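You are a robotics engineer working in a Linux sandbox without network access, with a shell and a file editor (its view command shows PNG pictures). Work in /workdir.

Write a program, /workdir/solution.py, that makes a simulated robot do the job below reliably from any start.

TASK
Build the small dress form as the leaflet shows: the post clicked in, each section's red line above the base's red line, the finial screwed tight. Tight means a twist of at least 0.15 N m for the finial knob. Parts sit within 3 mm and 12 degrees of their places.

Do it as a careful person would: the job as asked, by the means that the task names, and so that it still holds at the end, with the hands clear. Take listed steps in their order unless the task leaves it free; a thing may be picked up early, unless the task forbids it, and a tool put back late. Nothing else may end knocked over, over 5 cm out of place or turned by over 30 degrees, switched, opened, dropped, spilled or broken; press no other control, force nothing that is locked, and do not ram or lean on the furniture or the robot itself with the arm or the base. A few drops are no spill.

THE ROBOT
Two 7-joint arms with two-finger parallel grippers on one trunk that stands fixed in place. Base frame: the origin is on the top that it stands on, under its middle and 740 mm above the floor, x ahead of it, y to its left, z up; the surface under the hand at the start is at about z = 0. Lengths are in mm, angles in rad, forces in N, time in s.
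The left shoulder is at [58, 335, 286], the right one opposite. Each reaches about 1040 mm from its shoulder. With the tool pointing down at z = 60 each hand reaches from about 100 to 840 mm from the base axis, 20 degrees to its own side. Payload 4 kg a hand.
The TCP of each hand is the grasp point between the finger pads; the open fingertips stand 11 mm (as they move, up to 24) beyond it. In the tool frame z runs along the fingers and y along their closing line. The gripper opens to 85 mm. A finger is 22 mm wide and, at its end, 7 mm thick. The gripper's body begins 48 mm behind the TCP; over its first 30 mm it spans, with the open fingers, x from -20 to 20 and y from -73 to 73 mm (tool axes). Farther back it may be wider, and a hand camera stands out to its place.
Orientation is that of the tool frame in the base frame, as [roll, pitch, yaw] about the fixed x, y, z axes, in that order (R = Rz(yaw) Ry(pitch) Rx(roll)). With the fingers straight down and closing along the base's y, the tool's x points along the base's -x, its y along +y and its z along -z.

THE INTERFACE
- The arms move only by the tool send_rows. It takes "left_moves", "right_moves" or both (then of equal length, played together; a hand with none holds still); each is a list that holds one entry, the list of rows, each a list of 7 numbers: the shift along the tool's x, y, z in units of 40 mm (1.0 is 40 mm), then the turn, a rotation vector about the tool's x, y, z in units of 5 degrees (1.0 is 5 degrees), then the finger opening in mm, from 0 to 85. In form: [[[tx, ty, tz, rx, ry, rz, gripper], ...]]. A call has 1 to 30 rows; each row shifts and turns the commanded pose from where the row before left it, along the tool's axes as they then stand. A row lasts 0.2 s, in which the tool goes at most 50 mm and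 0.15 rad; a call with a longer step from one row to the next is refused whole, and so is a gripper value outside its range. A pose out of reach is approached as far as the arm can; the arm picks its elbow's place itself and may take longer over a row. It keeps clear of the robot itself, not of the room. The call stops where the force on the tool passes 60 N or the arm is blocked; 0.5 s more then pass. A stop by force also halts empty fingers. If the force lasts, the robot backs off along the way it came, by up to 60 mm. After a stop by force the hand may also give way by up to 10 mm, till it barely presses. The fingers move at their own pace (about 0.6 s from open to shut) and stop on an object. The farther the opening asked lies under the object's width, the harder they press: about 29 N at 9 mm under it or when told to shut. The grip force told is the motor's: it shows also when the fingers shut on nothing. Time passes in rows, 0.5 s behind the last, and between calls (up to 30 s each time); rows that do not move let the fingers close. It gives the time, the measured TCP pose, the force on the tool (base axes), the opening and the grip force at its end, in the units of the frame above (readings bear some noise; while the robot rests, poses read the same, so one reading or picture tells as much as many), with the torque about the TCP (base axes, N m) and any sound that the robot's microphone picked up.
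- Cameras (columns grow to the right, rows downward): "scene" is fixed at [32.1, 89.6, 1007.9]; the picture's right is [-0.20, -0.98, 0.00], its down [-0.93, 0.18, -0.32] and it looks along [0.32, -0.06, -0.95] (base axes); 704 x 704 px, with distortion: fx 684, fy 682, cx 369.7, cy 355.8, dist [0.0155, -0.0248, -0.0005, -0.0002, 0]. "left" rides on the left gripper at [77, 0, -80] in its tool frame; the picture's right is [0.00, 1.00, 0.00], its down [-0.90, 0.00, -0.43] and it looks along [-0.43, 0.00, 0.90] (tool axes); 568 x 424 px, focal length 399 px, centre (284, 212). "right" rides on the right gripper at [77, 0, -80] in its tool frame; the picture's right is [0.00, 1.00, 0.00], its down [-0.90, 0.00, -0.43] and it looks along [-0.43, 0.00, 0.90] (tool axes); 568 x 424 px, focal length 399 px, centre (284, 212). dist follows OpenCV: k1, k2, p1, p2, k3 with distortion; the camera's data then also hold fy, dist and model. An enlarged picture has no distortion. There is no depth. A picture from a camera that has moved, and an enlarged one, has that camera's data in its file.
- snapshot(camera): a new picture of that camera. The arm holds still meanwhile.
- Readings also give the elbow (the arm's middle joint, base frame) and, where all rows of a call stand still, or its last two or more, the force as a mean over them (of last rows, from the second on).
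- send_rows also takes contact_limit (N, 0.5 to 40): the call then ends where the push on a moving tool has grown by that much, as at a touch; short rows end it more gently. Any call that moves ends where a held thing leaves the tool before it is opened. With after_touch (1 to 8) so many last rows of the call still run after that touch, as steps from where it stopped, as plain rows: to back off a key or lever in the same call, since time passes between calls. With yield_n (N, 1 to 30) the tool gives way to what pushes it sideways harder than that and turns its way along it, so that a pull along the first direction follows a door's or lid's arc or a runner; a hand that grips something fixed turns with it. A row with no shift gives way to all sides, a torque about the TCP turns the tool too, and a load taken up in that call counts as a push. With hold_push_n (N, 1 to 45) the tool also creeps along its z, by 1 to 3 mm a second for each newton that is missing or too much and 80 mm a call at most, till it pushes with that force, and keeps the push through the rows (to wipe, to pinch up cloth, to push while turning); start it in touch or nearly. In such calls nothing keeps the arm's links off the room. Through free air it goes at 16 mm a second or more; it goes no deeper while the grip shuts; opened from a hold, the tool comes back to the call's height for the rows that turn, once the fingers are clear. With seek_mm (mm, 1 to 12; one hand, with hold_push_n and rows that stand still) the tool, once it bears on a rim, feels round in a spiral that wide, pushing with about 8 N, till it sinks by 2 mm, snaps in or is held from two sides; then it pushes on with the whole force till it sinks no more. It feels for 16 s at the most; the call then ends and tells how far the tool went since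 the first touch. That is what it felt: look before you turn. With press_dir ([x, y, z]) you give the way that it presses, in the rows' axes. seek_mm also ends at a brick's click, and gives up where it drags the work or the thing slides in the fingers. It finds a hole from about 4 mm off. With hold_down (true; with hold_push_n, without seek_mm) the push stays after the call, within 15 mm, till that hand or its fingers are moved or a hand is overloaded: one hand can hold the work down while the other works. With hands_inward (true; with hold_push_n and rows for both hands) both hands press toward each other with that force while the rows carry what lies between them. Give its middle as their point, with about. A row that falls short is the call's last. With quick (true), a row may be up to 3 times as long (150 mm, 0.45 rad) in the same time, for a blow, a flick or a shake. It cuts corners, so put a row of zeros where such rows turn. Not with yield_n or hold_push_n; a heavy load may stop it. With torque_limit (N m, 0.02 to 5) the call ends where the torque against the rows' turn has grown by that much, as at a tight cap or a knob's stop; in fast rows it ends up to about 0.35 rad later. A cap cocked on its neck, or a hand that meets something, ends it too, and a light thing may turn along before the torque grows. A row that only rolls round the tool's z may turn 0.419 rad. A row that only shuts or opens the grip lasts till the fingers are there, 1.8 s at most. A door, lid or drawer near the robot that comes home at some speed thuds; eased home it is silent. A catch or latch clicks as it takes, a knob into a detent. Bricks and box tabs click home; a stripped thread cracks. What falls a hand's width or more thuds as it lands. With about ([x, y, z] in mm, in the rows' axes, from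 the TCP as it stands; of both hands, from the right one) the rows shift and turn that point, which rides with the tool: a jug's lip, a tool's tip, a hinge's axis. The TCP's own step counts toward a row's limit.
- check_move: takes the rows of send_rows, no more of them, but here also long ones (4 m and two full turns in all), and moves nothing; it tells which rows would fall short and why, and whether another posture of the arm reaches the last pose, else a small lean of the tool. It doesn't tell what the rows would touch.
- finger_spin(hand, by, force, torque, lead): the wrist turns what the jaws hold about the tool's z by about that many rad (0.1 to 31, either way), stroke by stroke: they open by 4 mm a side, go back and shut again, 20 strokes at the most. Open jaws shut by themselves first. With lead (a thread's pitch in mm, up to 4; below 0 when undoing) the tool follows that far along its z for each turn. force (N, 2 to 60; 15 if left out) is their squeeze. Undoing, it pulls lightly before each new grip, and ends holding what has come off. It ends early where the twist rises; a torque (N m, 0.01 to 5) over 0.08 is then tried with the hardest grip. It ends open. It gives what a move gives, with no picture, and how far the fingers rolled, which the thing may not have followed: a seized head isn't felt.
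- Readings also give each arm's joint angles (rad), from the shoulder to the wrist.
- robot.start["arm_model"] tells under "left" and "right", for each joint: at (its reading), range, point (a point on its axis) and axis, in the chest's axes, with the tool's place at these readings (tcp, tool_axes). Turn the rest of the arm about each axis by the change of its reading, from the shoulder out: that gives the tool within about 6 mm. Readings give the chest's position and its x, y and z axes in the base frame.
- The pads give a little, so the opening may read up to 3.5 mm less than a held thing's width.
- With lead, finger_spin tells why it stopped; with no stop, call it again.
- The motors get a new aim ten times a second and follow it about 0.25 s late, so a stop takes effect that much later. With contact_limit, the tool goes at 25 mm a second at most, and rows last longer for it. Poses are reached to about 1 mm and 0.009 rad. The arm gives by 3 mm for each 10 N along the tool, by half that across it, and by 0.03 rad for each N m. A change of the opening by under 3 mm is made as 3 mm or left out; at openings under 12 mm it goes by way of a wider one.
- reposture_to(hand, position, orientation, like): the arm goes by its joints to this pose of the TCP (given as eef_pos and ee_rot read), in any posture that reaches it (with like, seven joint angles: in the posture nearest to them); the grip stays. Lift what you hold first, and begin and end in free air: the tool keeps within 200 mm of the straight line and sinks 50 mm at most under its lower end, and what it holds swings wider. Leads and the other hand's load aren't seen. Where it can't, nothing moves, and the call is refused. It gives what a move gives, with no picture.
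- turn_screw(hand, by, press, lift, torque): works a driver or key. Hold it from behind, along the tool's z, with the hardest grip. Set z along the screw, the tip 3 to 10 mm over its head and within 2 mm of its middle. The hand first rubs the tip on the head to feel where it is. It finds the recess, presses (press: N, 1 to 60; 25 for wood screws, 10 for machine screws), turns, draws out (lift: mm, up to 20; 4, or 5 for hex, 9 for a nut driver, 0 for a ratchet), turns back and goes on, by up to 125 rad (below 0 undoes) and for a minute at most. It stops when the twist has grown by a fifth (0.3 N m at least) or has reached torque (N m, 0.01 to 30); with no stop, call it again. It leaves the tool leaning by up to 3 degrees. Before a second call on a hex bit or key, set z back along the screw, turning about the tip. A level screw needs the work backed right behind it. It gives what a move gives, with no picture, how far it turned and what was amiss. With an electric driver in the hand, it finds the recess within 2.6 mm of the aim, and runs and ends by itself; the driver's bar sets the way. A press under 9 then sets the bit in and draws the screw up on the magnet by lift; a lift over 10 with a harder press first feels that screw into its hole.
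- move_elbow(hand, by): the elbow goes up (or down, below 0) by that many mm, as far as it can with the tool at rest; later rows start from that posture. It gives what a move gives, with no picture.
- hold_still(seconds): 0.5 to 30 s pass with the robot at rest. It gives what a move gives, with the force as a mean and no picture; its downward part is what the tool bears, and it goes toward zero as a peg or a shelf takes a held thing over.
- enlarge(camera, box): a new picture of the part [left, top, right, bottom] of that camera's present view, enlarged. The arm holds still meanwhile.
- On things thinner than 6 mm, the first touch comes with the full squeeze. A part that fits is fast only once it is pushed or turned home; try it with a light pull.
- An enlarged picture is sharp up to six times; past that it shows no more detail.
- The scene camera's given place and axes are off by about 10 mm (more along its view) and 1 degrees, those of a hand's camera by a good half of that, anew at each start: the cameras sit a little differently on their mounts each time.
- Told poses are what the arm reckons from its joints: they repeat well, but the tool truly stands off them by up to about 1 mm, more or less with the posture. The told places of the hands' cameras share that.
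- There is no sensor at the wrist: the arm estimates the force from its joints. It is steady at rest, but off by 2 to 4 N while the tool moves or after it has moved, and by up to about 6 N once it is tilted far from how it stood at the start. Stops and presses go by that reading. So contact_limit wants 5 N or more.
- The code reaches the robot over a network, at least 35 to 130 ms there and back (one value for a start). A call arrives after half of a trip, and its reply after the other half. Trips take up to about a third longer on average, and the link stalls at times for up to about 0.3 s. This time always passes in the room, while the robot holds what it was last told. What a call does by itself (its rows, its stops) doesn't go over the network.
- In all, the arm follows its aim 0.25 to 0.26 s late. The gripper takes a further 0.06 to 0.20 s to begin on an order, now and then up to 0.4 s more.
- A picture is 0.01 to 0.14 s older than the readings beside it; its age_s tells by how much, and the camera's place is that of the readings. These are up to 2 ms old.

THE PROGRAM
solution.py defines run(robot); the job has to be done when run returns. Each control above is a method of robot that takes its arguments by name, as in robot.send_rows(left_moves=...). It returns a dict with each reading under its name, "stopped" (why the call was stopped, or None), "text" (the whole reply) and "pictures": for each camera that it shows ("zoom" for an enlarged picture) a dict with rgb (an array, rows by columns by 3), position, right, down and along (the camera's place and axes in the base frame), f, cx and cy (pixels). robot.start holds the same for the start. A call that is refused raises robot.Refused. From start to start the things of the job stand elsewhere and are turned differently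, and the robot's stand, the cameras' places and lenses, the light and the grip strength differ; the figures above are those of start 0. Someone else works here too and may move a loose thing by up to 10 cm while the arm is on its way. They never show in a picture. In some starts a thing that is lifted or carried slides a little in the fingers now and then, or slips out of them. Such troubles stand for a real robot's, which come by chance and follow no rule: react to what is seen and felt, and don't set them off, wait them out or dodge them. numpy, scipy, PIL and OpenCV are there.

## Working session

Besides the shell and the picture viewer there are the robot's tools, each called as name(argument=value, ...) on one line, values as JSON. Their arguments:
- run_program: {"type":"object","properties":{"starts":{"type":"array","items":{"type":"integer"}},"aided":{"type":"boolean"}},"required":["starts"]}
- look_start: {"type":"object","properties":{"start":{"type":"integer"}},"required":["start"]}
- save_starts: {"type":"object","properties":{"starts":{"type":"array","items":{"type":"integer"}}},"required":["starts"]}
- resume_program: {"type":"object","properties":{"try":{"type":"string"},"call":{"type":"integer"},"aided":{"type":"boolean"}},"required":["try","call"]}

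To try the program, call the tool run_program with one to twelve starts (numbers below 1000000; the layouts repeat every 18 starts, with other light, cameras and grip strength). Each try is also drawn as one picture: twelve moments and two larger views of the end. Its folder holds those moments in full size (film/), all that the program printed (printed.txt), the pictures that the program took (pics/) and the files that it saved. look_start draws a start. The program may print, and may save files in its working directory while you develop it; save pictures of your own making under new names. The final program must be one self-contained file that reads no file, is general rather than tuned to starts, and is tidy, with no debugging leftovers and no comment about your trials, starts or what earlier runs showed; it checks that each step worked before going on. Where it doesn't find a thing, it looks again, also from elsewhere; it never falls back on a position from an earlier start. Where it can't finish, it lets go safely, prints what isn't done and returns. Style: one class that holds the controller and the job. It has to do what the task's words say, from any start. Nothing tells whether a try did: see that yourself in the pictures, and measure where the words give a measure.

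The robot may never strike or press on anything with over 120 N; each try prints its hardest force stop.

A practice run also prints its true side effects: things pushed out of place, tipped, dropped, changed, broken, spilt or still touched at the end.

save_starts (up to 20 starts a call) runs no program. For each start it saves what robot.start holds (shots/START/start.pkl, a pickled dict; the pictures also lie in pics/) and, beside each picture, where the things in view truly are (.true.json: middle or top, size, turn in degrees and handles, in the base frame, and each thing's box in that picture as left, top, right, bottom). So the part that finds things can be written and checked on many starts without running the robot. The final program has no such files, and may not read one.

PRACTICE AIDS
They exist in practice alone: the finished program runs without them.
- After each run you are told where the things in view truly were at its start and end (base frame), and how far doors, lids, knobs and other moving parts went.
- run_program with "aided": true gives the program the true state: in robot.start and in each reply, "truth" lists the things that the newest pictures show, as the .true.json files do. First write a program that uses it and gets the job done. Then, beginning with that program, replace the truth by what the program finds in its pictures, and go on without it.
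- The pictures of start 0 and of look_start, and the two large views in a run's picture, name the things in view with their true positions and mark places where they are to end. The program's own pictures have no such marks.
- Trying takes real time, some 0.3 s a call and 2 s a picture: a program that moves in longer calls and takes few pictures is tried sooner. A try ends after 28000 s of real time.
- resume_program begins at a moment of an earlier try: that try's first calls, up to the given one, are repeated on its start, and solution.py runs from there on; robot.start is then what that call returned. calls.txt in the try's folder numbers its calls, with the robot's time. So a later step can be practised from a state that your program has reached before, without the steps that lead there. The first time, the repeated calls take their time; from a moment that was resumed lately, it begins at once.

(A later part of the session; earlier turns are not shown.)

```bash
cd /workdir && ls && wc -l a_geo.py b_vis.py c_arm.py d_look.py e_job.py tw.py e8.py && cat mk.sh off.sh s.sh && cat a_geo.py
```

```text
a_geo.py
b_vis.py
c_arm.py
c_arm_v1.py
core.py
d_job.py
d_job_old.py
d_look.py
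dbg.py
e1.py
e2.py
e3.py
e4.py
e5.py
e6.py
e7.py
e8.py
e9.py
e_job.py
e_job_v1.py
f1.py
f10.py
f11.py
f12.py
f13.py
f14.py
f15.py
f2.py
f3.py
f4.py
f5.py
f6.py
f7.py
f8.py
f9.py
lib0.py
mk.sh
off.py
off.sh
pics
runs
s.sh
secposes.pkl
shapefit.py
shots
solution.py
start0
t1.py
t2.py
t3.py
t4.py
t5.pkl
t5.py
t6.py
t7.py
t8.py
tile.py
tw.py
v
vis.py
  277 a_geo.py
  246 b_vis.py
  262 c_arm.py
  173 d_look.py
  412 e_job.py
  100 tw.py
   49 e8.py
 1519 total
cat a_geo.py b_vis.py c_arm.py d_look.py e_job.py tw.py "$@" > solution.py
export OMP_NUM_THREADS=1 OPENBLAS_NUM_THREADS=1; cat a_geo.py b_vis.py c_arm.py d_look.py e_job.py tw.py "$1" > off_$$.py && shift && python3 off_$$.py "$@"; rm -f off_$$.py
# summary of a batch: sh s.sh 030
for d in runs/$1_start*; do echo "== $d $(tail -1 $d/trace.txt)"; grep "PRINT\|heard: thud\|heard: pop\|left the tool\|out of reach\|passed its limit\|Error\|Unfinished:\|crack" $d/trace.txt | cut -c1-150; done
"""Builds the small dress form: the post, four sections, the neck disc and the finial."""
import functools
import itertools
from types import SimpleNamespace

import cv2
import numpy as np
from numpy.linalg import inv, norm
from scipy import ndimage
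from scipy.optimize import least_squares
from scipy.spatial import cKDTree
from scipy.spatial.transform import Rotation

HANDS = ("left", "right")
SIDE = {"left": 1, "right": -1}
OTHER = {"left": "right", "right": "left"}
UP = np.array([0.0, 0.0, 1.0])
LENS = np.array([[0.0, -0.90275, -0.43018, 76.9],
                 [1.0, 0.0, 0.0, 0.0],
                 [0.0, -0.43018, 0.90275, -80.6],
                 [0.0, 0.0, 0.0, 1.0]])
ANY, DARK, RED = range(3)
TABLE, WOOD, LINEN, CORK, WALNUT, BRASS, SCARLET, BLACK, STEEL, PAPER, BLUE, UNSEEN = range(12)
# Each material's redness, blueness and brightness against the table's (as logarithms), then their spreads.
PALETTE = np.array([(0.000, 0.00, 0.00, 0.020, 0.030, 0.40), (0.172, -0.21, 0.20, 0.018, 0.040, 0.30),
                    (0.160, -0.10, 0.00, 0.016, 0.035, 0.45), (0.250, -0.20, 0.12, 0.020, 0.028, 0.25),
                    (0.340, -0.14, -0.50, 0.045, 0.075, 0.28), (0.000, -0.80, -0.15, 0.150, 0.220, 0.45),
                    (0.950, 0.00, -0.50, 0.250, 0.090, 0.35), (0.185, 0.06, -0.75, 0.030, 0.045, 0.25),
                    (0.187, 0.02, 0.15, 0.020, 0.040, 0.28), (0.177, 0.05, 0.72, 0.020, 0.035, 0.18),
                    (0.127, 0.24, -0.10, 0.025, 0.050, 0.50)])
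SPOKES = 72


class Unfinished(Exception):
    """The job cannot go on."""


class Mishap(Exception):
    """A step went wrong and has to be tried anew."""


def unit(vector):
    return vector / np.maximum(norm(vector, axis=-1, keepdims=True), 1e-9)


def turn(vector):
    return Rotation.from_rotvec(vector).as_matrix()


def frame(rotation=np.eye(3), at=(0, 0, 0)):
    pose = np.eye(4)
    pose[:3, :3], pose[:3, 3] = rotation, at
    return pose


def spun(degrees, axis=UP):
    return frame(turn(np.radians(degrees) * np.asarray(axis)))


def lift(height):
    return frame(at=UP * height)


def twist(vector):
    return frame(turn(vector[3:]), vector[:3])


def untwist(pose):
    return np.concatenate([pose[:3, 3], Rotation.from_matrix(pose[:3, :3]).as_rotvec()])


def carry(poses, points):
    return np.asarray(points, float) @ np.swapaxes(poses[..., :3, :3], -1, -2) + (
        poses[..., None, :3, 3] if poses.ndim > 2 else poses[:3, 3])


def leaning(yaw, lean=0.0, at=(0, 0, 0)):
    """Tool pose with the camera toward `yaw`; a positive lean raises the camera over the fingers."""
    return frame(at=at) @ spun(yaw) @ spun(180, (1, 0, 0)) @ spun(lean, (0, 1, 0))


def tip_reach(width):
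    return np.interp(width, [0, 14, 30, 50, 70, 85], [24, 24, 23.3, 21, 16.5, 11])


def path(points, kind):
    """Marks along a line on a surface; seen from outside, the dark or red side is on its left."""
    marks = []
    for start, end in zip(points, points[1:]):
        count = int(np.clip(norm(end - start) / 2, 1, 5) + norm(end - start) / 6)
        places = start + np.outer((np.arange(count) + 0.5) / count, end - start)
        marks.append(np.column_stack([places, np.tile([*unit(end - start), kind], (count, 1))]))
    return np.vstack(marks)


def slot(a, b, z):
    return path(np.array([(a, b, z), (-a, b, z), (-a, -b, z), (a, -b, z), (a, b, z)])[::1 if z else -1], DARK)


def bore(radius, z):
    angles = np.linspace(0, 2 * np.pi, 25)[::1 if z else -1]
    return path(np.column_stack([radius * np.cos(angles), radius * np.sin(angles), 0 * angles + z]), DARK)


def wedge(spread, *stations):
    """Both borders of the red line, which runs along -y through the stations (radius, z)."""
    left, right = (np.array([(side * r * spread, -r, z) for r, z in stations]) for side in (-1, 1))
    return np.vstack([path(left, RED), path(right[::-1], RED)])


def girth(profile, angles):
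    """Radii of rows (z, half length, half depth behind, half depth in front, squareness, bulge of the breast)."""
    _, a, back, front, power, bulge = profile.T[..., None]
    radii = (np.abs(np.cos(angles) / a) ** power
             + np.abs(np.sin(angles) / np.where(angles > np.pi, front, back)) ** power) ** (-1 / power)
    radii += bulge * np.exp(-((np.abs(angles - 1.5 * np.pi) - 0.55) / 0.35) ** 2)
    return radii, np.dstack([radii * np.cos(angles), radii * np.sin(angles), radii * 0 + profile[:, :1]])


def thinned(points, pitch):
    return np.unique(np.round(points / pitch), axis=0, return_index=True)[1]


def loft(profile, paint, rings=(), marks=()):
    """A body from rows as in `girth`, or (z, radius) where it is round; `paint` gives the material at x, y, z."""
    profile = np.array([(*row, 0)[:6] if len(row) > 2 else (row[0], *[row[1]] * 3, 2, 0) for row in profile], float)
    radii, loops = girth(profile, np.linspace(0, 2 * np.pi, SPOKES + 1))
    levels = profile[:, 0] + 1e-6 * np.arange(len(profile))

    def around(loop):
        return np.vstack([loop[1:], loop[1]]) - np.vstack([loop[-2], loop[:-1]])

    points, normals, marks = [], [], list(marks)
    hull = [loops[0] * [1e-3, 1e-3, 1], *loops, loops[-1] * [1e-3, 1e-3, 1]]
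    for low, high in zip(hull, hull[1:]):
        for share in np.linspace(0, 1, 2 + int(norm(high[0] - low[0]) / 3)):
            points.append(low + share * (high - low))
            normals.append(unit(np.cross(around(points[-1]), high - low)))
    for level, kind, way in rings:
        marks.append(path(np.apply_along_axis(lambda line: np.interp(level, levels, line), 0, loops)[::way], kind))
    keep = thinned(np.vstack(points), min(4, radii.max() / 6))
    skin, outward, marks = np.vstack(points)[keep], np.vstack(normals)[keep], np.vstack(marks)
    marks = np.hstack([marks, outward[cKDTree(skin).query(marks[:, :3])[1]]])
    middle = UP * skin[:, 2].mean()
    return SimpleNamespace(points=np.array(points), normals=np.array(normals), marks=marks, levels=levels, radii=radii,
                           height=profile[-1, 0], middle=middle, span=norm(skin - middle, axis=1).max(), skin=skin,
                           outward=outward, paint=paint(*skin.T) + np.zeros(len(skin), int))


def section(tape, tape_width, *rows):
    """A foam section: linen sides with seams, tape and the red line, and cork ends round a slot."""
    profile = np.array([(*row, 0)[:6] for row in rows])
    top, (_, a, back, front, power, _) = profile[-1, 0], profile.T[..., None]

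    def meridian(degrees):
        x, y = (np.sign(v) * abs(v) ** (2 / power) for v in (np.cos(np.radians(degrees)), np.sin(np.radians(degrees))))
        return girth(profile, np.arctan2(y * np.where(y < 0, front, back), x * a) % (2 * np.pi))[1][:, 0]

    def paint(x, y, z):
        return np.select([(abs(x) < 7.5) & (abs(y) < 4.5), abs(x) < -0.15 * y, z % top < 0.01], [BLACK, SCARLET, CORK], LINEN)

    bands = [(266.4, 273.6, RED), (0, 3.8, DARK), (176.2, 180, DARK), *((t - 1.8, t + 1.8, DARK) for t in (60, 120, 240, 300))]
    marks = [path(line, kind) for low, high, kind in bands for line in (meridian(high), meridian(low)[::-1])]
    x, y, _ = meridian(273.6)[-1]
    marks += [slot(7.5, 4.5, top), slot(7.5, 4.5, 0), wedge(-x / y, (4.5, top), (-y, top))]
    rings = [(top, ANY, 1), (0, ANY, 1), (tape - tape_width / 2, DARK, 2), (tape + tape_width / 2, DARK, -2)]
    return loft(profile, paint, rings, marks)


BAR = (6.8, 3.85, 3.85, 12)
SHAPES = {
    "base": loft([(1.2, 73.8), (10, 75), (12.7, 73.4), (28, 22)], lambda x, y, z: np.where(abs(x) < -0.07 * y, SCARLET, BLACK),
                 (), [slot(7.15, 4.15, 28), wedge(0.0695, (4.15, 28), (22, 28), (73.4, 12.7))]),
    "post": loft([(0, *BAR), (34, *BAR), (34, 8.1), (40.2, 14), (43.8, 14), (43.8, *BAR), (223.2, *BAR),
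                  (223.2, 2.9), (243, 2.9), (244, 2.1)], lambda x, y, z: np.where(abs(z - 39) < 5, BRASS, STEEL),
                 [(z, ANY, 1) for z in (0, 43.7, 223.1)]),
    "hip": section(17.6, 2.0, (0, 42.5, 26.9, 24.8, 2.36), (7.5, 43.7, 28.3, 25.7, 2.36), (15, 44.1, 29, 26, 2.36),
                   (22.5, 43.9, 28.9, 26, 2.36), (30, 42.8, 28, 25.8, 2.36), (37.5, 41, 26.3, 25.2, 2.36),
                   (45, 38.3, 24.4, 24.4, 2.36)),
    "waist": section(23.0, 2.0, (0, 38.4, 24.5, 24.6, 2.36), (7.5, 36.2, 22.8, 24, 2.36), (15, 33.3, 21.2, 23, 2.36),
                     (22.5, 31.6, 20.3, 22.5, 2.36), (30, 31.7, 20.4, 22.7, 2.36), (37.5, 32.6, 20.9, 23.3, 2.36),
                     (45, 33.4, 21.5, 24.2, 2.36)),
    "bust": section(22.6, 1.9, (0, 33.5, 21.6, 24.3, 2.38), (7, 35.3, 22.5, 26, 2.38, 0.3), (14, 36.7, 23.1, 27.7, 2.38, 1.2),
                    (21, 37.9, 23.5, 29, 2.38, 2.4), (28, 38.8, 24, 28.8, 2.38, 2), (35, 39.2, 24.3, 27, 2.38, 0.6),
                    (42, 39.4, 24.5, 25.2, 2.38)),
    "shoulder": section(38.8, 1.0, (0, 39.6, 24.6, 25.4, 2.38), (6, 42.9, 24, 23.9, 2.34), (12, 46, 22.1, 21, 2.31),
                        (18, 45.4, 19.6, 17.6, 2.26), (24, 35.1, 17.3, 15.5, 2.21), (30, 20.4, 15.6, 14.1, 2.17),
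                        (35, 15.4, 14.4, 12.7, 2.13), (40, 14.2, 13.2, 12.6, 2.09), (48, 13.3, 12.9, 12.4, 2.04)),
    "disc": loft([(0, 15), (1, 16), (9, 16), (10, 15)], lambda x, y, z: WALNUT, (), [bore(3.5, 10), bore(3.5, 0)]),
    "finial": loft([(0, 10.9), (3.1, 10.9), (4.9, 8.95), (12.2, 8.95), (15.3, 13.35), (26.8, 13.1), (34, 3.9)],
                   lambda x, y, z: np.where(z < 12.3, BRASS, WALNUT), [(0, ANY, 1), (12.2, ANY, 1)], [bore(2.6, 0)]),
}
SECTIONS = ("hip", "waist", "bust", "shoulder")
ORDER = ("post", *SECTIONS, "disc", "finial")
KINDS = (("base",), ("post",), SECTIONS, ("disc", "finial"))
ROUND = np.array([spun(angle) for angle in range(0, 360, 15)])
SYMMETRY = {"post": ROUND[::12], "disc": ROUND, "finial": ROUND, **{name: ROUND[:1] for name in SECTIONS}}


@functools.cache
def hand_balls(width):
    """The hand as balls (x, y, z, radius with margin) in the tool frame; the pads come first."""
    half, tip = width / 2, tip_reach(width)
    balls = [(x, side * (half + 4), z, 4) for side in (-1, 1) for x in (-7.5, 0, 7.5) for z in tip - np.arange(4, 38, 8)]
    for side, x, share in itertools.product((-1, 1), (-10, 10), np.linspace(0, 1, 4)):
        balls.append((x, side * np.interp(share, (0, 1), (half + 20, 62)), np.interp(share, (0, 1), (tip - 46, -75)), 13))
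        balls.append((x, side * np.interp(share, (0, 1), (half + 12, 8)), np.interp(share, (0, 1), (tip - 40, -60)), 12))
    balls += [(0, y, -85, 27) for y in (-18, 18)] + [(0, 0, z, 42) for z in (-115, -150)]
    balls += [(-47, y, z, 17) for y in (-9, 9) for z in (-96, -114)] + [(85, 0, -105, 28), (58, 0, -128, 24)]
    balls += [(62, y, -156, 30) for y in (-32, 0, 32)] + [(0, 0, z, 56) for z in range(-190, -320, -30)]
    return np.array(balls, float)


def ball_points(balls):
    index = np.arange(60) + 0.5
    z = index / 30 - 1
    spread = np.column_stack([np.sqrt(1 - z * z) * np.cos(2.4 * index), np.sqrt(1 - z * z) * np.sin(2.4 * index), z])
    return (balls[:, None, :3] + balls[:, None, 3:] * spread).reshape(-1, 3)


def sheet_points(corner, along, across, pitch):
    lines = [np.linspace(0, 1, int(norm(side) / pitch) + 1)[:, None] * side for side in (along, across)]
    return (corner + lines[0][:, None] + lines[1]).reshape(-1, 3)


STAND = ball_points(np.vstack([np.linspace((-19, 0, 110, 22), (-190, 0, 950, 22), 40),
                               np.linspace((-40, 0, 105, 25), (50, 0, 105, 25), 5),
                               np.linspace((0, 0, 0, 55), (0, 0, 60, 50), 3),
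                               *(np.linspace((60, y, 0, 55), (60, y, 290, 50), 10) for y in (-330, 330))]))
GRID = np.array([-100.0, -900.0])
CELL = 2.0
GRID_SHAPE = (500, 900)
BOARD = 9.0
SOCKET_FLOOR = 10.0
SOCKET_RIM = 28.0
COLLAR = 43.8
STUD = 20.8
BACK_OFF = 70.0
HOVER = 20.0
EASE = 0.5


def grip_ways(name):
    """Ways to hold a part, each as the tool's pose at the place of contact, how far back the TCP stands, and a cost."""
    if name == "post":
        return [(leaning(yaw, lean, UP * z), depth, 0.6 * (lean > 0) + 0.5 * (z > 100) + abs(abs(lean) - 45) / 40 + depth / 3 - 4)
                for yaw in (0, 90) for z in (80, 160) for lean in (-75, -65, -55, -45, -35, 55, 65, 75, 85) for depth in (13, 22)]
    if name == "finial":
        return [(leaning(0, 0, UP * 21), 7, 0)] + [(leaning(0, lean, UP * 21), 18, abs(abs(lean) % 90 - 45) / 30)
                                                   for lean in (-125, -65, -55, -45, -35, 35, 45, 55, 65, 90, 115, 135)]
    if name == "disc":
        return [(leaning(0, 0, UP * 5), 21, 0)] + [(leaning(0, lean, UP * 8.5) @ frame(at=(6.5 * np.sign(lean), 0, 0)), 18.6,
                                                    abs(lean) / 30) for lean in (-50, -35, -20, 20, 35, 50)]
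    if name == "shoulder":
        ways = [(leaning(yaw, 0, UP * 42), 18, 0) for yaw in range(0, 360, 30)]
        return ways + [(leaning(yaw, lean, UP * 44), 20, 2) for yaw in (90, 270) for lean in (-75, -60, -45, 45, 60, 75)]
    flip = frame(at=UP * SHAPES[name].height) @ spun(180, (0, 1, 0))
    ways = [(spun(yaw) @ leaning(0, lean, (-np.sign(lean) * offset, 0, 29)), 0, abs(lean) / 100 + offset / 15)
            for yaw in (0, 180) for lean in (0, -20, 20, -30, -38, -45, 45, 52, 60, 70) for offset in (0, 8, 16) if lean or not offset]
    ways += [(flip @ pose, depth, 1) for pose, depth, _ in ways if abs(pose[0, 3]) < 1]
    return ways + [(lift(SHAPES[name].height / 2) @ spun(roll, (1, 0, 0)) @ leaning(yaw, lean, UP * 16), 18, 1)
                   for roll in (-90, 90) for yaw in (0, 180) for lean in (-25, 0, 25)]


@functools.cache
def grips(name):
    """The ways in which the hand fits round a part, centred on what lies between its pads."""
    shape, found = SHAPES[name], []
    tree = cKDTree(shape.skin)
    for contact, depth, cost in grip_ways(name):
        x, y, z = carry(inv(contact @ lift(-depth)), shape.points.reshape(-1, 3)).T
        y = y[(np.abs(x) < 11) & (z > -16) & (z < 21.5)]
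        pose, width = contact @ frame(at=(0, (y.min() + y.max()) / 2, -depth)), np.ptp(y)
        balls = hand_balls(round(width))[30:]
        if width < 62 and (tree.query(carry(pose, balls[:, :3]))[0] > balls[:, 3] - 2).all():
            found.append(SimpleNamespace(pose=pose, width=width, gape=width + (24 if name in SECTIONS else 18), cost=cost))
    return found
```

```bash
cd /workdir && cat b_vis.py
```

```text
def inside(shape, points, margin=-0.2):
    row = np.interp(points[..., 2], shape.levels, np.arange(len(shape.levels)))
    spoke = np.arctan2(points[..., 1], points[..., 0]) % (2 * np.pi) * SPOKES / (2 * np.pi)
    radius = ndimage.map_coordinates(shape.radii, [row, spoke], order=1, mode="nearest")
    return ((np.hypot(points[..., 0], points[..., 1]) < radius + margin)
            & (points[..., 2] > shape.levels[0] - margin / 2) & (points[..., 2] < shape.height + margin / 2))


def shift(name, pose, other):
    """How far apart two poses of a part put any bit of it."""
    skin = SHAPES[name].skin
    return norm(carry(pose, skin) - carry(other, skin), axis=1).max()


def outline(shape, eye, covers):
    """The edges that show from `eye` past the covers: their points, their normals across the sight, and their kinds."""
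    facing = ((eye - shape.points) * shape.normals).sum(-1)
    rim = []
    for a, b in ((np.s_[:-1], np.s_[1:]), (np.s_[:, :-1], np.s_[:, 1:])):
        flips = facing[a] * facing[b] < 0
        share = (facing[a][flips] / (facing[a][flips] - facing[b][flips]))[:, None]
        rim.append(np.hstack([v[a][flips] * (1 - share) + v[b][flips] * share for v in (shape.points, shape.normals)]))
    rim, marks = np.vstack(rim), shape.marks
    rim = rim[np.hypot(rim[:, 0], rim[:, 1]) > 0.5]
    marks = marks[(marks[:, 6] == ANY) | ((unit(eye - marks[:, :3]) * marks[:, 7:]).sum(1) > 0.3)]
    points = np.vstack([marks[:, :3], rim[:, :3]])
    sight = unit(eye - points)
    across = unit(np.vstack([np.cross(marks[:, 3:6], sight[:len(marks)]), rim[:, 3:]]))
    kinds = np.concatenate([marks[:, 6], np.full(len(rim), ANY)]).astype(int)
    keep = np.unique(np.round(points / 1.2) @ [1, 1e3, 1e6], return_index=True)[1]
    keep = keep[~inside(shape, points[keep, None] + sight[keep, None] * np.geomspace(0.8, 90, 16)[:, None]).any(1)]
    for name, pose in covers:
        lines = points[keep, None] + sight[keep, None] * np.arange(0, 250, 5.0)[:, None]
        keep = keep[~inside(SHAPES[name], carry(inv(pose), lines), 1.5).any(1)]
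    return points[keep], across[keep], kinds[keep]


def pixels(shot, local):
    return shot.centre + shot.f * local[..., :2] / local[..., 2:]


def unmasked(shot):
    """Where the picture is not hidden by the hand's own fingers."""
    mask = np.ones(shot.rgb.shape[:2], np.uint8)
    half, tip = shot.width / 2, tip_reach(shot.width)
    for box in (((-12, 12), (half - 0.5, half + 15), (tip - 45, tip + 1.5)),
                ((-20, 20), (half - 1, half + 35), (-60, tip - 38))):
        for side in (-1, 1):
            corners = carry(inv(shot.camera) @ shot.tool, np.array(list(itertools.product(*box))) * [1, side, 1])
            cv2.fillConvexPoly(mask, cv2.convexHull(pixels(shot, corners).round().astype(np.int32)), 0)
    return mask


def tones(shot, blur):
    """Brightness, redness and yellowness of a picture."""
    if blur not in shot.cache:
        rgb = shot.rgb.astype(np.float32)
        rgb *= 110 / np.percentile(rgb[::4, ::4].mean(2), 70)
        total = rgb.sum(2) + 30
        planes = [np.log(total + 30), 3 * (rgb[..., 0] - rgb[..., 1]) / total, 3 * (rgb[..., 1] - rgb[..., 2]) / total]
        shot.cache[blur] = cv2.GaussianBlur(np.dstack(planes).astype(np.float32), (0, 0), blur)
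    return shot.cache[blur]


def match(shape, pose, shot, reach, covers):
    """For each edge point of the shape: how far across it (mm) the picture's edges lie, and how clear they are."""
    to_camera = inv(shot.camera) @ pose
    points, across, kinds = outline(shape, inv(to_camera)[:3, 3], covers)
    local = carry(to_camera, points)
    uv = pixels(shot, local)
    seen = (local[:, 2] > 20) & (ndimage.map_coordinates(unmasked(shot), uv.T[::-1], order=0) > 0)
    if seen.sum() < 10 + 0.15 * len(seen):
        return None
    points, across, kinds, local, uv = (values[seen] for values in (points, across, kinds, local, uv))
    normal = (across @ to_camera[:3, :3].T)[:, :2]
    flat, scale = unit(normal), shot.f / local[:, 2] / norm(normal, axis=1)
    step = max(0.5, round(reach * np.median(scale) / 6) / 2)
    offsets = np.arange(-14, 15) * step
    where = (uv[:, None] + flat[:, None] * offsets[:, None]).astype(np.float32)
    along = (flat[:, None, ::-1] * [2, -2] * max(step, 1)).astype(np.float32)
    line = np.mean([cv2.remap(tones(shot, max(1.0, 0.8 * step)), where + k * along, None, cv2.INTER_LINEAR,
                              borderMode=cv2.BORDER_REPLICATE) for k in (-1, 0, 1)], 0)
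    slope = (line[:, 2:] - line[:, :-2]) * max(1, 1 / step)
    answer = np.choose(kinds[:, None], [norm(slope * [0.6, 2, 2], axis=2), slope[..., 0] * 0.6, -slope[..., 1]])
    before, here, after = answer[:, :-2], np.maximum(answer[:, 1:-1], 0), answer[:, 2:]
    peak = (here > before) & (here >= after)
    fine = np.where(peak, (before - after) / (2 * np.minimum(before + after - 2 * here, -1e-9)), 0)
    clear = peak * here ** 2 / (here ** 2 + 0.06 ** 2) * np.sqrt(here / answer.max(1, keepdims=True).clip(1e-6))
    return np.hstack([across, np.cross(points - shape.middle, across)]), (offsets[2:-2] + fine * step) / scale[:, None], clear


def fit(name, pose, shots, slack, reaches, covers=(), leeway=0.5):
    """Moves a part onto the pictures' edges. `slack` is the doubt in mm and degrees.

    The score, from 0 to 1, is the share of its edges that are found within about `leeway` mm.
    """
    shape, middle = SHAPES[name], frame(at=SHAPES[name].middle)
    start, stiff = pose, 1 / (np.array(slack, float) * np.repeat([1, np.pi / 180], 3)) ** 2
    stiff[5] *= 1e8 if name in ("disc", "finial") else 1
    for reach in reaches:
        found = [m for m in (match(shape, pose, shot, reach, covers) for shot in shots) if m]
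        if not found:
            return pose, 0.0
        jacobian, gaps, clear = map(np.vstack, zip(*found))
        drift, change = untwist(inv(start @ middle) @ pose @ middle), np.zeros(6)
        for width in reach * np.array([0.7, 0.5, 0.35, 0.25, 0.2, 0.2]):
            miss = gaps - (jacobian @ change)[:, None]
            like = clear * np.exp(-0.5 * (miss / width) ** 2)
            weight, miss = like.max(1), miss[np.arange(len(miss)), like.argmax(1)]
            scaled = jacobian.T * weight / (3 * width) ** 2
            change += np.linalg.solve(scaled @ jacobian + np.diag(stiff), scaled @ miss - stiff * (drift + change))
        pose = pose @ middle @ twist(change) @ inv(middle)
    return pose, (clear * np.exp(-0.5 * ((gaps - (jacobian @ change)[:, None]) / leeway) ** 2)).max(1).mean()


def hues(rgb):
    light = np.log(cv2.GaussianBlur(rgb.astype(np.float32), (0, 0), 1.2) + 6)
    red, blue = light[..., 0] - light[..., 1], light[..., 2] - light[..., 1]
    return np.dstack([red + 0.55 * blue, blue, light[..., 1]])


def table_colour(shot):
    """The colour of the table in a wide picture, where it is the greenest of the large areas."""
    colours = hues(shot.rgb).reshape(-1, 3)
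    return np.median(colours[colours[:, 0] < np.percentile(colours[:, 0], 10) + 0.05], 0)


def materials(shot, table):
    """The likeliest material at each pixel."""
    colours = hues(shot.rgb) - table
    for brightness in (0.3, 1):
        misses = (((colours[..., None, :] - PALETTE[:, :3]) / PALETTE[:, 3:]) ** 2) @ [1, 1, brightness]
        labels = (np.log1p(misses / 6) * 4.5 + 0.4 * np.log(PALETTE[:, 3:]).sum(1)).argmin(-1)
        ground = labels <= WOOD
        if ground.mean() > 0.1:
            colours[..., 2] -= np.median((colours[..., 2] - PALETTE[labels, 2])[ground])
    return cv2.medianBlur(labels.astype(np.uint8), 3)


def labels_at(shot, points):
    uv = pixels(shot, carry(inv(shot.camera), points)).round().clip(0, np.array(shot.labels.shape[::-1]) - 1).astype(int)
    return shot.labels[uv[..., 1], uv[..., 0]]


@functools.cache
def rests(name):
    """Every way in which a part can lie, as poses with its middle at the origin, and how high that middle then is."""
    shape = SHAPES[name]
    rolls = np.array([spun(angle, (1, 0, 0)) @ frame(at=-shape.middle) for angle in range(0, 360, 2)])
    heights = -carry(rolls, shape.skin)[..., 2].min(1)
    steady = (heights == ndimage.minimum_filter1d(heights, 25, mode="wrap")) & (heights < 50)
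    steady[{"base": 1, "disc": 46, "post": 91, "finial": 91}.get(name, 180):] = False
    yaws = np.array([spun(angle) for angle in range(0, 360, 4 if name == "post" else 15)])
    return (yaws @ rolls[steady, None]).reshape(-1, 4, 4), np.repeat(heights[steady], len(yaws))


@functools.cache
def patches(name, count):
    """About `count` samples of a part's surface: places, normals, areas, and what each material found there is worth."""
    shape = SHAPES[name]
    keep = np.random.default_rng(0).random(len(shape.skin)) < count / len(shape.skin) * np.where(shape.paint == SCARLET, 3, 1)
    worth = np.full((keep.sum(), UNSEEN + 1), -1.0)
    worth[:, [*set(shape.paint), PAPER, UNSEEN, *(LINEN, CORK) * (name == "base")]] = 0
    worth[np.arange(keep.sum()), shape.paint[keep]] = 1
    return shape.skin[keep], shape.outward[keep], worth * len(shape.skin) / count


def likeness(name, poses, shots, count=400):
    """For each pose: how much of the part's visible surface has the right colour less the wrong, and how much shows."""
    points, normals, worth = patches(name, count)
    gain, shown = np.zeros((2, len(poses)))
    for shot in shots:
        eyes = carry(inv(poses), [shot.camera[:3, 3]])[:, 0]
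        facing = np.maximum(unit(eyes - SHAPES[name].middle) @ normals.T, 0)
        found = labels_at(shot, carry(poses, points))
        gain += (facing * worth[np.arange(len(points)), found]).sum(1)
        shown += (facing * (found != UNSEEN)).sum(1) * worth.max()
    return gain, shown


def rays(shot, uv, height):
    """Where the lines of sight through these pixels cross a level plane."""
    sight = np.column_stack([(uv - shot.centre) / shot.f, np.ones(len(uv))]) @ shot.camera[:3, :3].T
    return shot.camera[:3, 3] + sight * ((height - shot.camera[2, 3]) / np.minimum(sight[:, 2], -1e-3))[:, None]


def places(name, shot, tree, count):
    """Up to `count` places in a picture from above that look like the part and that nothing in `tree` hides."""
    shape, (turns, heights) = SHAPES[name], rests(name)
    scale = shot.f / shot.camera[2, 3]
    window, pitch, share = {"base": (2, 12, 0.3), "post": (0.7, 6, 0.5)}.get(name, (0.7, 6, 0.7))
    size, stride = int(window * shape.radii.max() * scale) + 1, int(pitch * scale) + 1
    dense = ndimage.uniform_filter(np.isin(shot.labels, shape.paint).astype(float), size)[::stride, ::stride]
    uv = np.argwhere(dense > share)[:, ::-1] * stride
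    spots = rays(shot, uv, 20)
    hidden = tree.query(np.linspace(spots, shot.camera[:3, 3], 40), distance_upper_bound=16)[0].min(0) < 16
    keep = ~hidden & (np.abs(spots[:, :2] - (380, 0)) < (380, 600)).all(1)
    uv, spots, found = uv[keep], spots[keep], []
    if keep.any():
        poses = np.repeat(turns[:, None], len(uv), 1)
        poses[..., :3, 3] += [rays(shot, uv, height + 6) for height in heights]
        gain, shown = np.array([likeness(name, row, [shot], 120) for row in poses]).transpose(1, 0, 2)
        gain = (gain * (gain > 0.3 * shown)).max(0)
        while gain.max() > 0 and len(found) < count:
            found.append(spots[gain.argmax()])
            gain[norm(spots - found[-1], axis=1) < 1.3 * shape.span] = 0
    return found


def climb(name, pose, shots):
    """Shifts and turns a guess at a part's pose until its colours agree best with the pictures."""
    shape, rng = SHAPES[name], np.random.default_rng(0)
    tilt = 0.7 * (name != "base") / shape.span
    for size in (5, 5, 4, 3, 2.5, 2, 1.5, 1):
        steps, middle = rng.normal(size=(80, 6)) * size * [1, 1, 1, tilt, tilt, 1 / shape.span], frame(at=carry(pose, shape.middle))
        gain = likeness(name, np.array([middle @ twist(step) @ inv(middle) @ pose for step in steps]), shots)[0]
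        pose = middle @ twist(steps[np.argsort(-gain)[:6]].mean(0)) @ inv(middle) @ pose
    return pose


def recognise(name, place, shots, covers=()):
    """The best score and pose of a part near a place: colours propose ways in which it may lie, and edges decide."""
    shape, (turns, heights) = SHAPES[name], rests(name)
    grid = np.array(list(itertools.product(range(-12, 13, 4), range(-12, 13, 4), [6]))) + place * [1, 1, 0]
    poses = np.repeat(turns[:, None], len(grid), 1)
    poses[..., :3, 3] += grid + heights[:, None, None] * UP
    tries = np.array([row[likeness(name, row, shots, 120)[0].argmax()] for row in poses])
    chosen = []
    for pose in tries[np.argsort(-likeness(name, tries, shots, 1500)[0])]:
        if len(chosen) < 3 and all(np.trace(pose[:3, :3].T @ other[:3, :3]) < 2 for other in chosen):
            chosen.append(pose)

    def settle(pose):
        pose = fit(name, pose, shots, (5, 5, 5, *[2 if name == "base" else 8] * 2, 8), (8, 5, 3, 2), covers)[0]
        scores = [fit(name, pose, [shot], (2, 2, 2, 0.7, 0.7, 0.7), (2, 1.5), covers, 0.3)[1] for shot in shots]
        (gain,), (shown,) = likeness(name, pose[None], shots, 1500)
        return np.mean([score for score in scores if score] or 0) * (gain > 0.2 * shown), pose

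    best = max((settle(climb(name, pose, shots)) for pose in chosen), key=lambda result: result[0])
    if name == "base":
        turned = best[1] @ np.array([spun(angle) for angle in range(0, 360, 3)])
        other = turned[likeness(name, turned, shots, 6000)[0].argmax()]
    else:
        other = best[1] @ spun(90 if name == "post" else 180)
    return max(best, settle(other), key=lambda result: result[0])
```

```bash
cd /workdir && cat c_arm.py
```

```text
class DressFormBuilder:
    """Drives both arms, finds the parts with the hand cameras and stacks them on the base."""

    def __init__(self, robot):
        self.robot = robot
        self.state = robot.start
        self.chest = np.array(robot.start["chest position"], float)
        self.links = {hand: {key: np.array(value, float) for key, value in robot.start["arm_model"][hand].items()}
                      for hand in HANDS}
        self.aim = {hand: self.reading(hand) for hand in HANDS}
        self.opening = {hand: 85.0 for hand in HANDS}
        self.mounts = {hand: np.eye(4) for hand in HANDS}
        self.table = {}
        self.sightings = np.zeros((2, *GRID_SHAPE))
        self.floor = np.zeros(GRID_SHAPE)
        self.room = np.zeros((0, 3))
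        self.poses = {}
        self.built = []
        self.held = None
        self.busy = HANDS[0]
        self.clicked = self.tight = False

    # Kinematics and clearance

    def reading(self, hand):
        return frame(Rotation.from_euler("xyz", self.state[hand + "_ee_rot"]).as_matrix(), self.state[hand + "_eef_pos"])

    def joints(self, hand):
        return np.array(self.state[hand + "_joint angles"], float)

    def chain(self, hand, q):
        """Tool poses, joint points and joint axes for rows of joint angles."""
        links = self.links[hand]
        rotation, shift = np.tile(np.eye(3), (len(q), 1, 1)), np.tile(self.chest, (len(q), 1))
        points, axes = np.empty((2, len(q), 7, 3))
        for i, (point, axis) in enumerate(zip(links["point"], unit(links["axis"]))):
            points[:, i], axes[:, i] = rotation @ point + shift, rotation @ axis
            angle, cross = (q[:, i] - links["at"][i])[:, None, None], np.cross(np.eye(3), axis)
            rotation = rotation @ (np.eye(3) + np.sin(angle) * cross + (1 - np.cos(angle)) * (cross @ cross))
            shift = points[:, i] - rotation @ point
        tools = np.tile(np.eye(4), (len(q), 1, 1))
        tools[:, :3, :3], tools[:, :3, 3] = rotation @ links["tool_axes"].T, rotation @ links["tcp"] + shift
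        return tools, points, axes

    def solve(self, hand, q, goals, steps, afresh=False):
        """Joint angles for each goal, with the elbow high and the joints off their ends, and which of them fit."""
        low, high = self.links[hand]["range"].T
        for left in range(steps, -1, -1):
            tools, points, axes = self.chain(hand, q)
            turns = Rotation.from_matrix(goals[:, :3, :3] @ tools[:, :3, :3].transpose(0, 2, 1)).as_rotvec()
            miss = np.hstack([(goals[:, :3, 3] - tools[:, :3, 3]) / 400, turns])
            if not left:
                return q, norm(miss, axis=1) < 0.01
            jacobian = np.concatenate([np.cross(axes, tools[:, None, :3, 3] - points) / 400, axes], 2)
            ease = -0.8 * np.clip((2 * q - low - high) / (high - low), -1, 1) ** 7
            ease[:, :3] += np.cross(axes[:, :3], points[:, 3:4] - points[:, :3])[..., 2] / 1500
            ease *= afresh and left > 2
            rest = miss[..., None] - jacobian.transpose(0, 2, 1) @ ease[..., None]
            move = ease + (jacobian @ np.linalg.solve(jacobian.transpose(0, 2, 1) @ jacobian + 1e-3 * np.eye(6), rest))[..., 0]
            q = q + move / np.maximum(1, np.abs(move).max(1, keepdims=True) / 0.6)
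            if afresh:
                q[:, ::2] = (q[:, ::2] + np.pi) % (2 * np.pi) - np.pi
                q[:, 1::2] = np.clip(q[:, 1::2], low[1::2], high[1::2])

    def arm_points(self, hand):
        points, balls = self.chain(hand, self.joints(hand)[None])[1][0], hand_balls(round(self.opening[hand]))[30::2]
        links = [np.linspace((*points[i], 60), (*points[i + 2], 60), 10) for i in (1, 3)]
        return ball_points(np.vstack([*links, np.column_stack([carry(self.aim[hand], balls[:, :3]), balls[:, 3]])]))

    def obstacles(self, hand, *skip):
        """Everything that this hand has to keep off, as a search tree."""
        poses = {name: pose for name, pose in self.poses.items() if name not in skip}
        if self.held and self.held.hand != hand:
            poses[self.held.name] = self.carried()
        parts = [carry(pose, SHAPES[name].skin) for name, pose in poses.items()]
        return cKDTree(np.vstack([STAND, self.room, self.arm_points(OTHER[hand]), *parts]))

    def hand_gap(self, tree, tools, balls):
        """How far the balls, carried by each tool pose, stay from things; negative where they touch the ground."""
        centres = carry(tools, balls[:, :3])
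        gap = np.minimum(tree.query(centres, distance_upper_bound=100)[0], 100) - balls[:, 3]
        cells = np.moveaxis((centres[..., :2] - GRID) / CELL, -1, 0)
        over = centres[..., 2] - balls[:, 3] - ndimage.map_coordinates(self.floor, cells, order=0)
        return np.where(over < 1, np.minimum(gap, over - 1), gap).min(-1)

    def arm_gap(self, hand, tree, q):
        """How far the arm's links stay from things and its hand from its own upper arm."""
        tools, points, _ = self.chain(hand, q)
        shoulder, elbow, wrist = points[:, 1], points[:, 3], points[:, 5]
        upper = np.linspace(shoulder, elbow, 8, axis=1)
        links = np.hstack([upper[:, 4:], np.linspace(elbow, wrist, 6, axis=1)])
        gap = np.minimum(tree.query(links, distance_upper_bound=120)[0], links[..., 2]).min(1) - 62
        own = carry(tools, [(0, 0, 0), (0, 0, -80), (70, 0, -120), (0, 0, -190)])
        return np.minimum(gap, norm(own[:, :, None] - upper[:, None], axis=3).min((1, 2)) - 110)

    def reach(self, hand, tree, routes):
        """For each route of tool poses: what it costs the arm to follow it, and the posture to begin in."""
        low, high = self.links[hand]["range"].T
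        seeds = np.array([(-0.6 * SIDE[hand] - swivel, 0.5, swivel, 1.8, roll, pitch, 0)
                          for swivel in (-1, 0, 1) for roll in (-1, 1) for pitch in (-1, 1)] + [self.joints(hand)])
        goals = np.repeat(routes, len(seeds), 0)
        first, fits = self.solve(hand, np.tile(seeds, (len(routes), 1)), goals[:, 0], 22, afresh=True)
        live, q, cost = np.arange(len(first)), first, np.zeros(len(first))
        for i in range(routes.shape[1]):
            if i:
                q, fits = self.solve(hand, q, goals[live, i], 5)
            margin, gap = np.minimum(q - low, high - q), self.arm_gap(hand, tree, q)
            strain = (12 * (np.maximum(0.4 - margin, 0) ** 2).sum(1) + 4 * np.maximum(0.4 - np.abs(q[:, 5]), 0)
                      + 8 * np.maximum(0.8 - np.abs(q[:, 3]), 0)
                      + np.maximum(30 - gap, 0) / 20 + np.maximum(550 - self.chain(hand, q)[1][:, 3, 2], 0) / 150)
            good = fits & (margin.min(1) > 0.05) & (gap > 0)
            cost[live] = np.where(good, np.maximum(cost[live], strain), np.inf)
            live, q = live[good], q[good]
            if not len(live):
                break
        cost = (cost + 0.06 * np.abs(first - self.joints(hand)).sum(1)).reshape(len(routes), -1)
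        return cost.min(1), first.reshape(len(routes), -1, 7)[np.arange(len(routes)), cost.argmin(1)]

    def rate(self, hand, tree, routes, widths):
        """Like `reach`, for a bundle of routes per entry of `widths`; the hand has to pass clear at those widths."""
        dense = np.concatenate([routes[:, :, :1], *np.linspace(routes[:, :, :-1], routes[:, :, 1:], 5)[1:]], 2)
        gap = np.array([np.min([self.hand_gap(tree, tools, hand_balls(round(width))) for width in some], (0, 2))
                        for tools, some in zip(dense, widths)])
        cost, q, clear = np.full(gap.shape, np.inf), np.zeros((*gap.shape, 7)), gap > 0
        if clear.any():
            cost[clear], q[clear] = self.reach(hand, tree, routes[clear])
        return cost + 2 * (np.maximum(12 - gap, 0) / 12) ** 2, q

    # Motion

    def assume(self, hand, pose):
        """Takes the tool to be at a pose, unless the reading, which is noisy, clearly says otherwise."""
        gap = untwist(inv(pose) @ self.reading(hand))
        agrees = norm(gap[:3]) < 3.5 and norm(gap[3:]) < 0.03
        self.aim[hand] = pose if agrees else self.reading(hand)
        return agrees

    def note(self, reply):
        """Takes in a reply, and notices the post's click and when the held part has gone from the fingers."""
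        self.state = reply
        self.clicked |= "snap" in reply["text"]
        for hand in HANDS:
            self.assume(hand, self.aim[hand])
        held = self.held
        if held and (reply[held.hand + "_width"] < 0.4 * held.width or reply[held.hand + "_finger_force"] < 0.8
                     or "left the tool" in reply["text"]):
            self.held = None
            raise Mishap("it slipped out of the fingers")
        return reply

    def send(self, hand, rows, **options):
        return self.note(self.robot.send_rows(**{hand + "_moves": [rows]}, **options))

    def rest(self, hand, rows=1, **options):
        return self.send(hand, [[0, 0, 0, 0, 0, 0, self.opening[hand]]] * rows, **options)

    def jaws(self, hand, opening):
        self.opening[hand] = float(opening)
        return self.rest(hand)[hand + "_width"]

    def glide(self, hand, goal, stride=30.0, **options):
        """Moves the tool in a straight line; tells whether it got there."""
        start = self.aim[hand]
        way = untwist(inv(start) @ goal)
        count = int(np.ceil(max(norm(way[:3]) / stride, norm(way[3:]) / 0.12, 1)))
        rows = [[*(turn(-way[3:] * i / count) @ way[:3] / count / 40), *np.degrees(way[3:]) / count / 5,
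                 self.opening[hand]] for i in range(count)]
        for i in range(0, count, 30):
            if self.send(hand, np.array(rows[i:i + 30]).tolist(), **options)["stopped"]:
                done = untwist(inv(start) @ self.reading(hand))[:3] @ way[:3] / max(way[:3] @ way[:3], 1)
                self.assume(hand, start @ twist(way * done))
                return False
        return self.assume(hand, goal)

    def load_balls(self, hand):
        balls = hand_balls(round(self.state[hand + "_width"]))
        if self.held and self.held.hand == hand:
            skin = SHAPES[self.held.name].skin
            load = carry(self.held.pose, skin[thinned(skin, 14.0)])
            balls = np.vstack([balls, np.column_stack([load, np.full(len(load), 4.0)])])
        return balls

    def find_way(self, hand, goal):
        """Postures to pass through, joint by joint, so that arm, hand and load stay clear."""
        tree, balls, start = self.obstacles(hand), self.load_balls(hand), self.joints(hand)
        low, high = self.links[hand]["range"].T

        def gap(q):
            tools = self.chain(hand, q)[0]
            ground = (carry(tools, balls[:, :3])[..., 2] - balls[:, 3]).min(1) - 9
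            return np.min([self.hand_gap(tree, tools, balls), self.arm_gap(hand, tree, q), ground], 0)

        def clear(a, b):
            q = np.linspace(a, b, 3 + int(np.abs(b - a).sum() / 0.06))
            need = np.minimum(25, np.min([room - 3 + 12 * np.abs(q - end).sum(1) for end, room in ends], 0))
            return all((gap(q[part]) > need[part]).all() for part in (np.s_[2::6], np.s_[:]) if len(q[part]))

        def raised(q):
            goals = np.array([lift(height) @ self.chain(hand, q[None])[0][0] for height in (40, 100, 170, 260)])
            higher, fits = self.solve(hand, np.tile(q, (len(goals), 1)), goals, 8)
            return [[]] + [[up] for up in higher[fits] if (low < up).all() and (up < high).all() and clear(q, up)]

        ends = list(zip((start, goal), gap(np.array([start, goal]))))
        if clear(start, goal):
            return [start, goal]
        rng = np.random.default_rng(0)
        ways = []
        for outs, ins in itertools.product(raised(start), raised(goal)):
            a, b = (outs or [start])[0], (ins or [goal])[0]
            vias = np.clip((a + b) / 2 + rng.normal(size=(40, 7)) * np.linspace(0.1, 0.9, 40)[:, None], low + 0.1, high - 0.1)
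            ways += [[start, *outs, *via, *ins, goal] for via in [[], *vias[gap(vias) > 30, None]]]
        ways.sort(key=lambda way: np.abs(np.diff(way, axis=0)).sum() + 0.3 * len(way))
        return next((way for way in ways if all(map(clear, way, way[1:]))), None)

    def swing(self, hand, a, b, goal=None):
        """Goes by the joints from posture `a` to `b`, in parts short enough for the tool to keep a tame course."""
        tools = self.chain(hand, np.linspace(a, b, 9))[0]
        places = tools[:, :3, 3]
        tame = (norm(places - np.linspace(places[0], places[-1], 9), axis=1).max() < 70
                and places[:, 2].min() > places[[0, -1], 2].min() - 25 and np.abs(b - a).max() < 1.7)
        pose = tools[-1] if goal is None else goal
        if tame:
            try:
                reply = self.robot.reposture_to(hand=hand, position=pose[:3, 3].tolist(), like=b.tolist(),
                                                orientation=Rotation.from_matrix(pose[:3, :3]).as_euler("xyz").tolist())
                self.aim[hand] = pose
                return not self.note(reply)["stopped"] and np.abs(self.joints(hand) - b).max() < 0.6
            except self.robot.Refused:
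                if np.abs(b - a).max() < 0.3:
                    return False
        return self.swing(hand, a, (a + b) / 2) and self.swing(hand, (a + b) / 2, b, goal)

    def travel(self, hand, goals, cost, q):
        """Takes the tool through free air to the cheapest goal that it can get to, and tells which, or None."""
        for i in np.argsort(cost)[:3]:
            way = self.find_way(hand, q[i]) if np.isfinite(cost[i]) else None
            if way and all(self.swing(hand, a, b, goals[i] if b is way[-1] else None) for a, b in zip(way, way[1:])):
                return i
        return None

    def go_to_any(self, hand, goals, costs=0.0):
        routes = np.array(goals)[None, :, None]
        (cost,), (q,) = self.rate(hand, self.obstacles(hand), routes, [[self.state[hand + "_width"]]])
        return self.travel(hand, goals, cost + costs, q) is not None

    def picture(self, hand, point=None, radius=None):
        """A picture by the hand's camera, enlarged round `point` if one is given."""
        if point is None:
            shot = self.robot.snapshot(camera=hand)["pictures"][hand]
        else:
            x, y, z = carry(inv(self.aim[hand] @ LENS @ self.mounts[hand]), point)
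            size = np.array([284.0, 212.0])
            half = size * np.clip(399 * radius / max(z, 1) / 212, 1 / 6, 1)
            middle = np.clip(size + 399 * np.array([x, y]) / max(z, 1), half, 2 * size - half)
            box = np.round([*(middle - half), *(middle + half)]).astype(int).tolist()
            shot = self.robot.enlarge(camera=hand, box=box)["pictures"]["zoom"]
        axes = Rotation.from_matrix(np.column_stack([shot["right"], shot["down"], shot["along"]])).as_matrix()
        told = frame(axes, shot["position"])
        self.aim[hand] = told @ inv(LENS)
        return SimpleNamespace(rgb=shot["rgb"], tool=self.aim[hand], camera=told @ self.mounts[hand], f=shot["f"], cache={},
                               centre=np.array([shot["cx"], shot["cy"]]) - 0.5, width=self.state[hand + "_width"])
```

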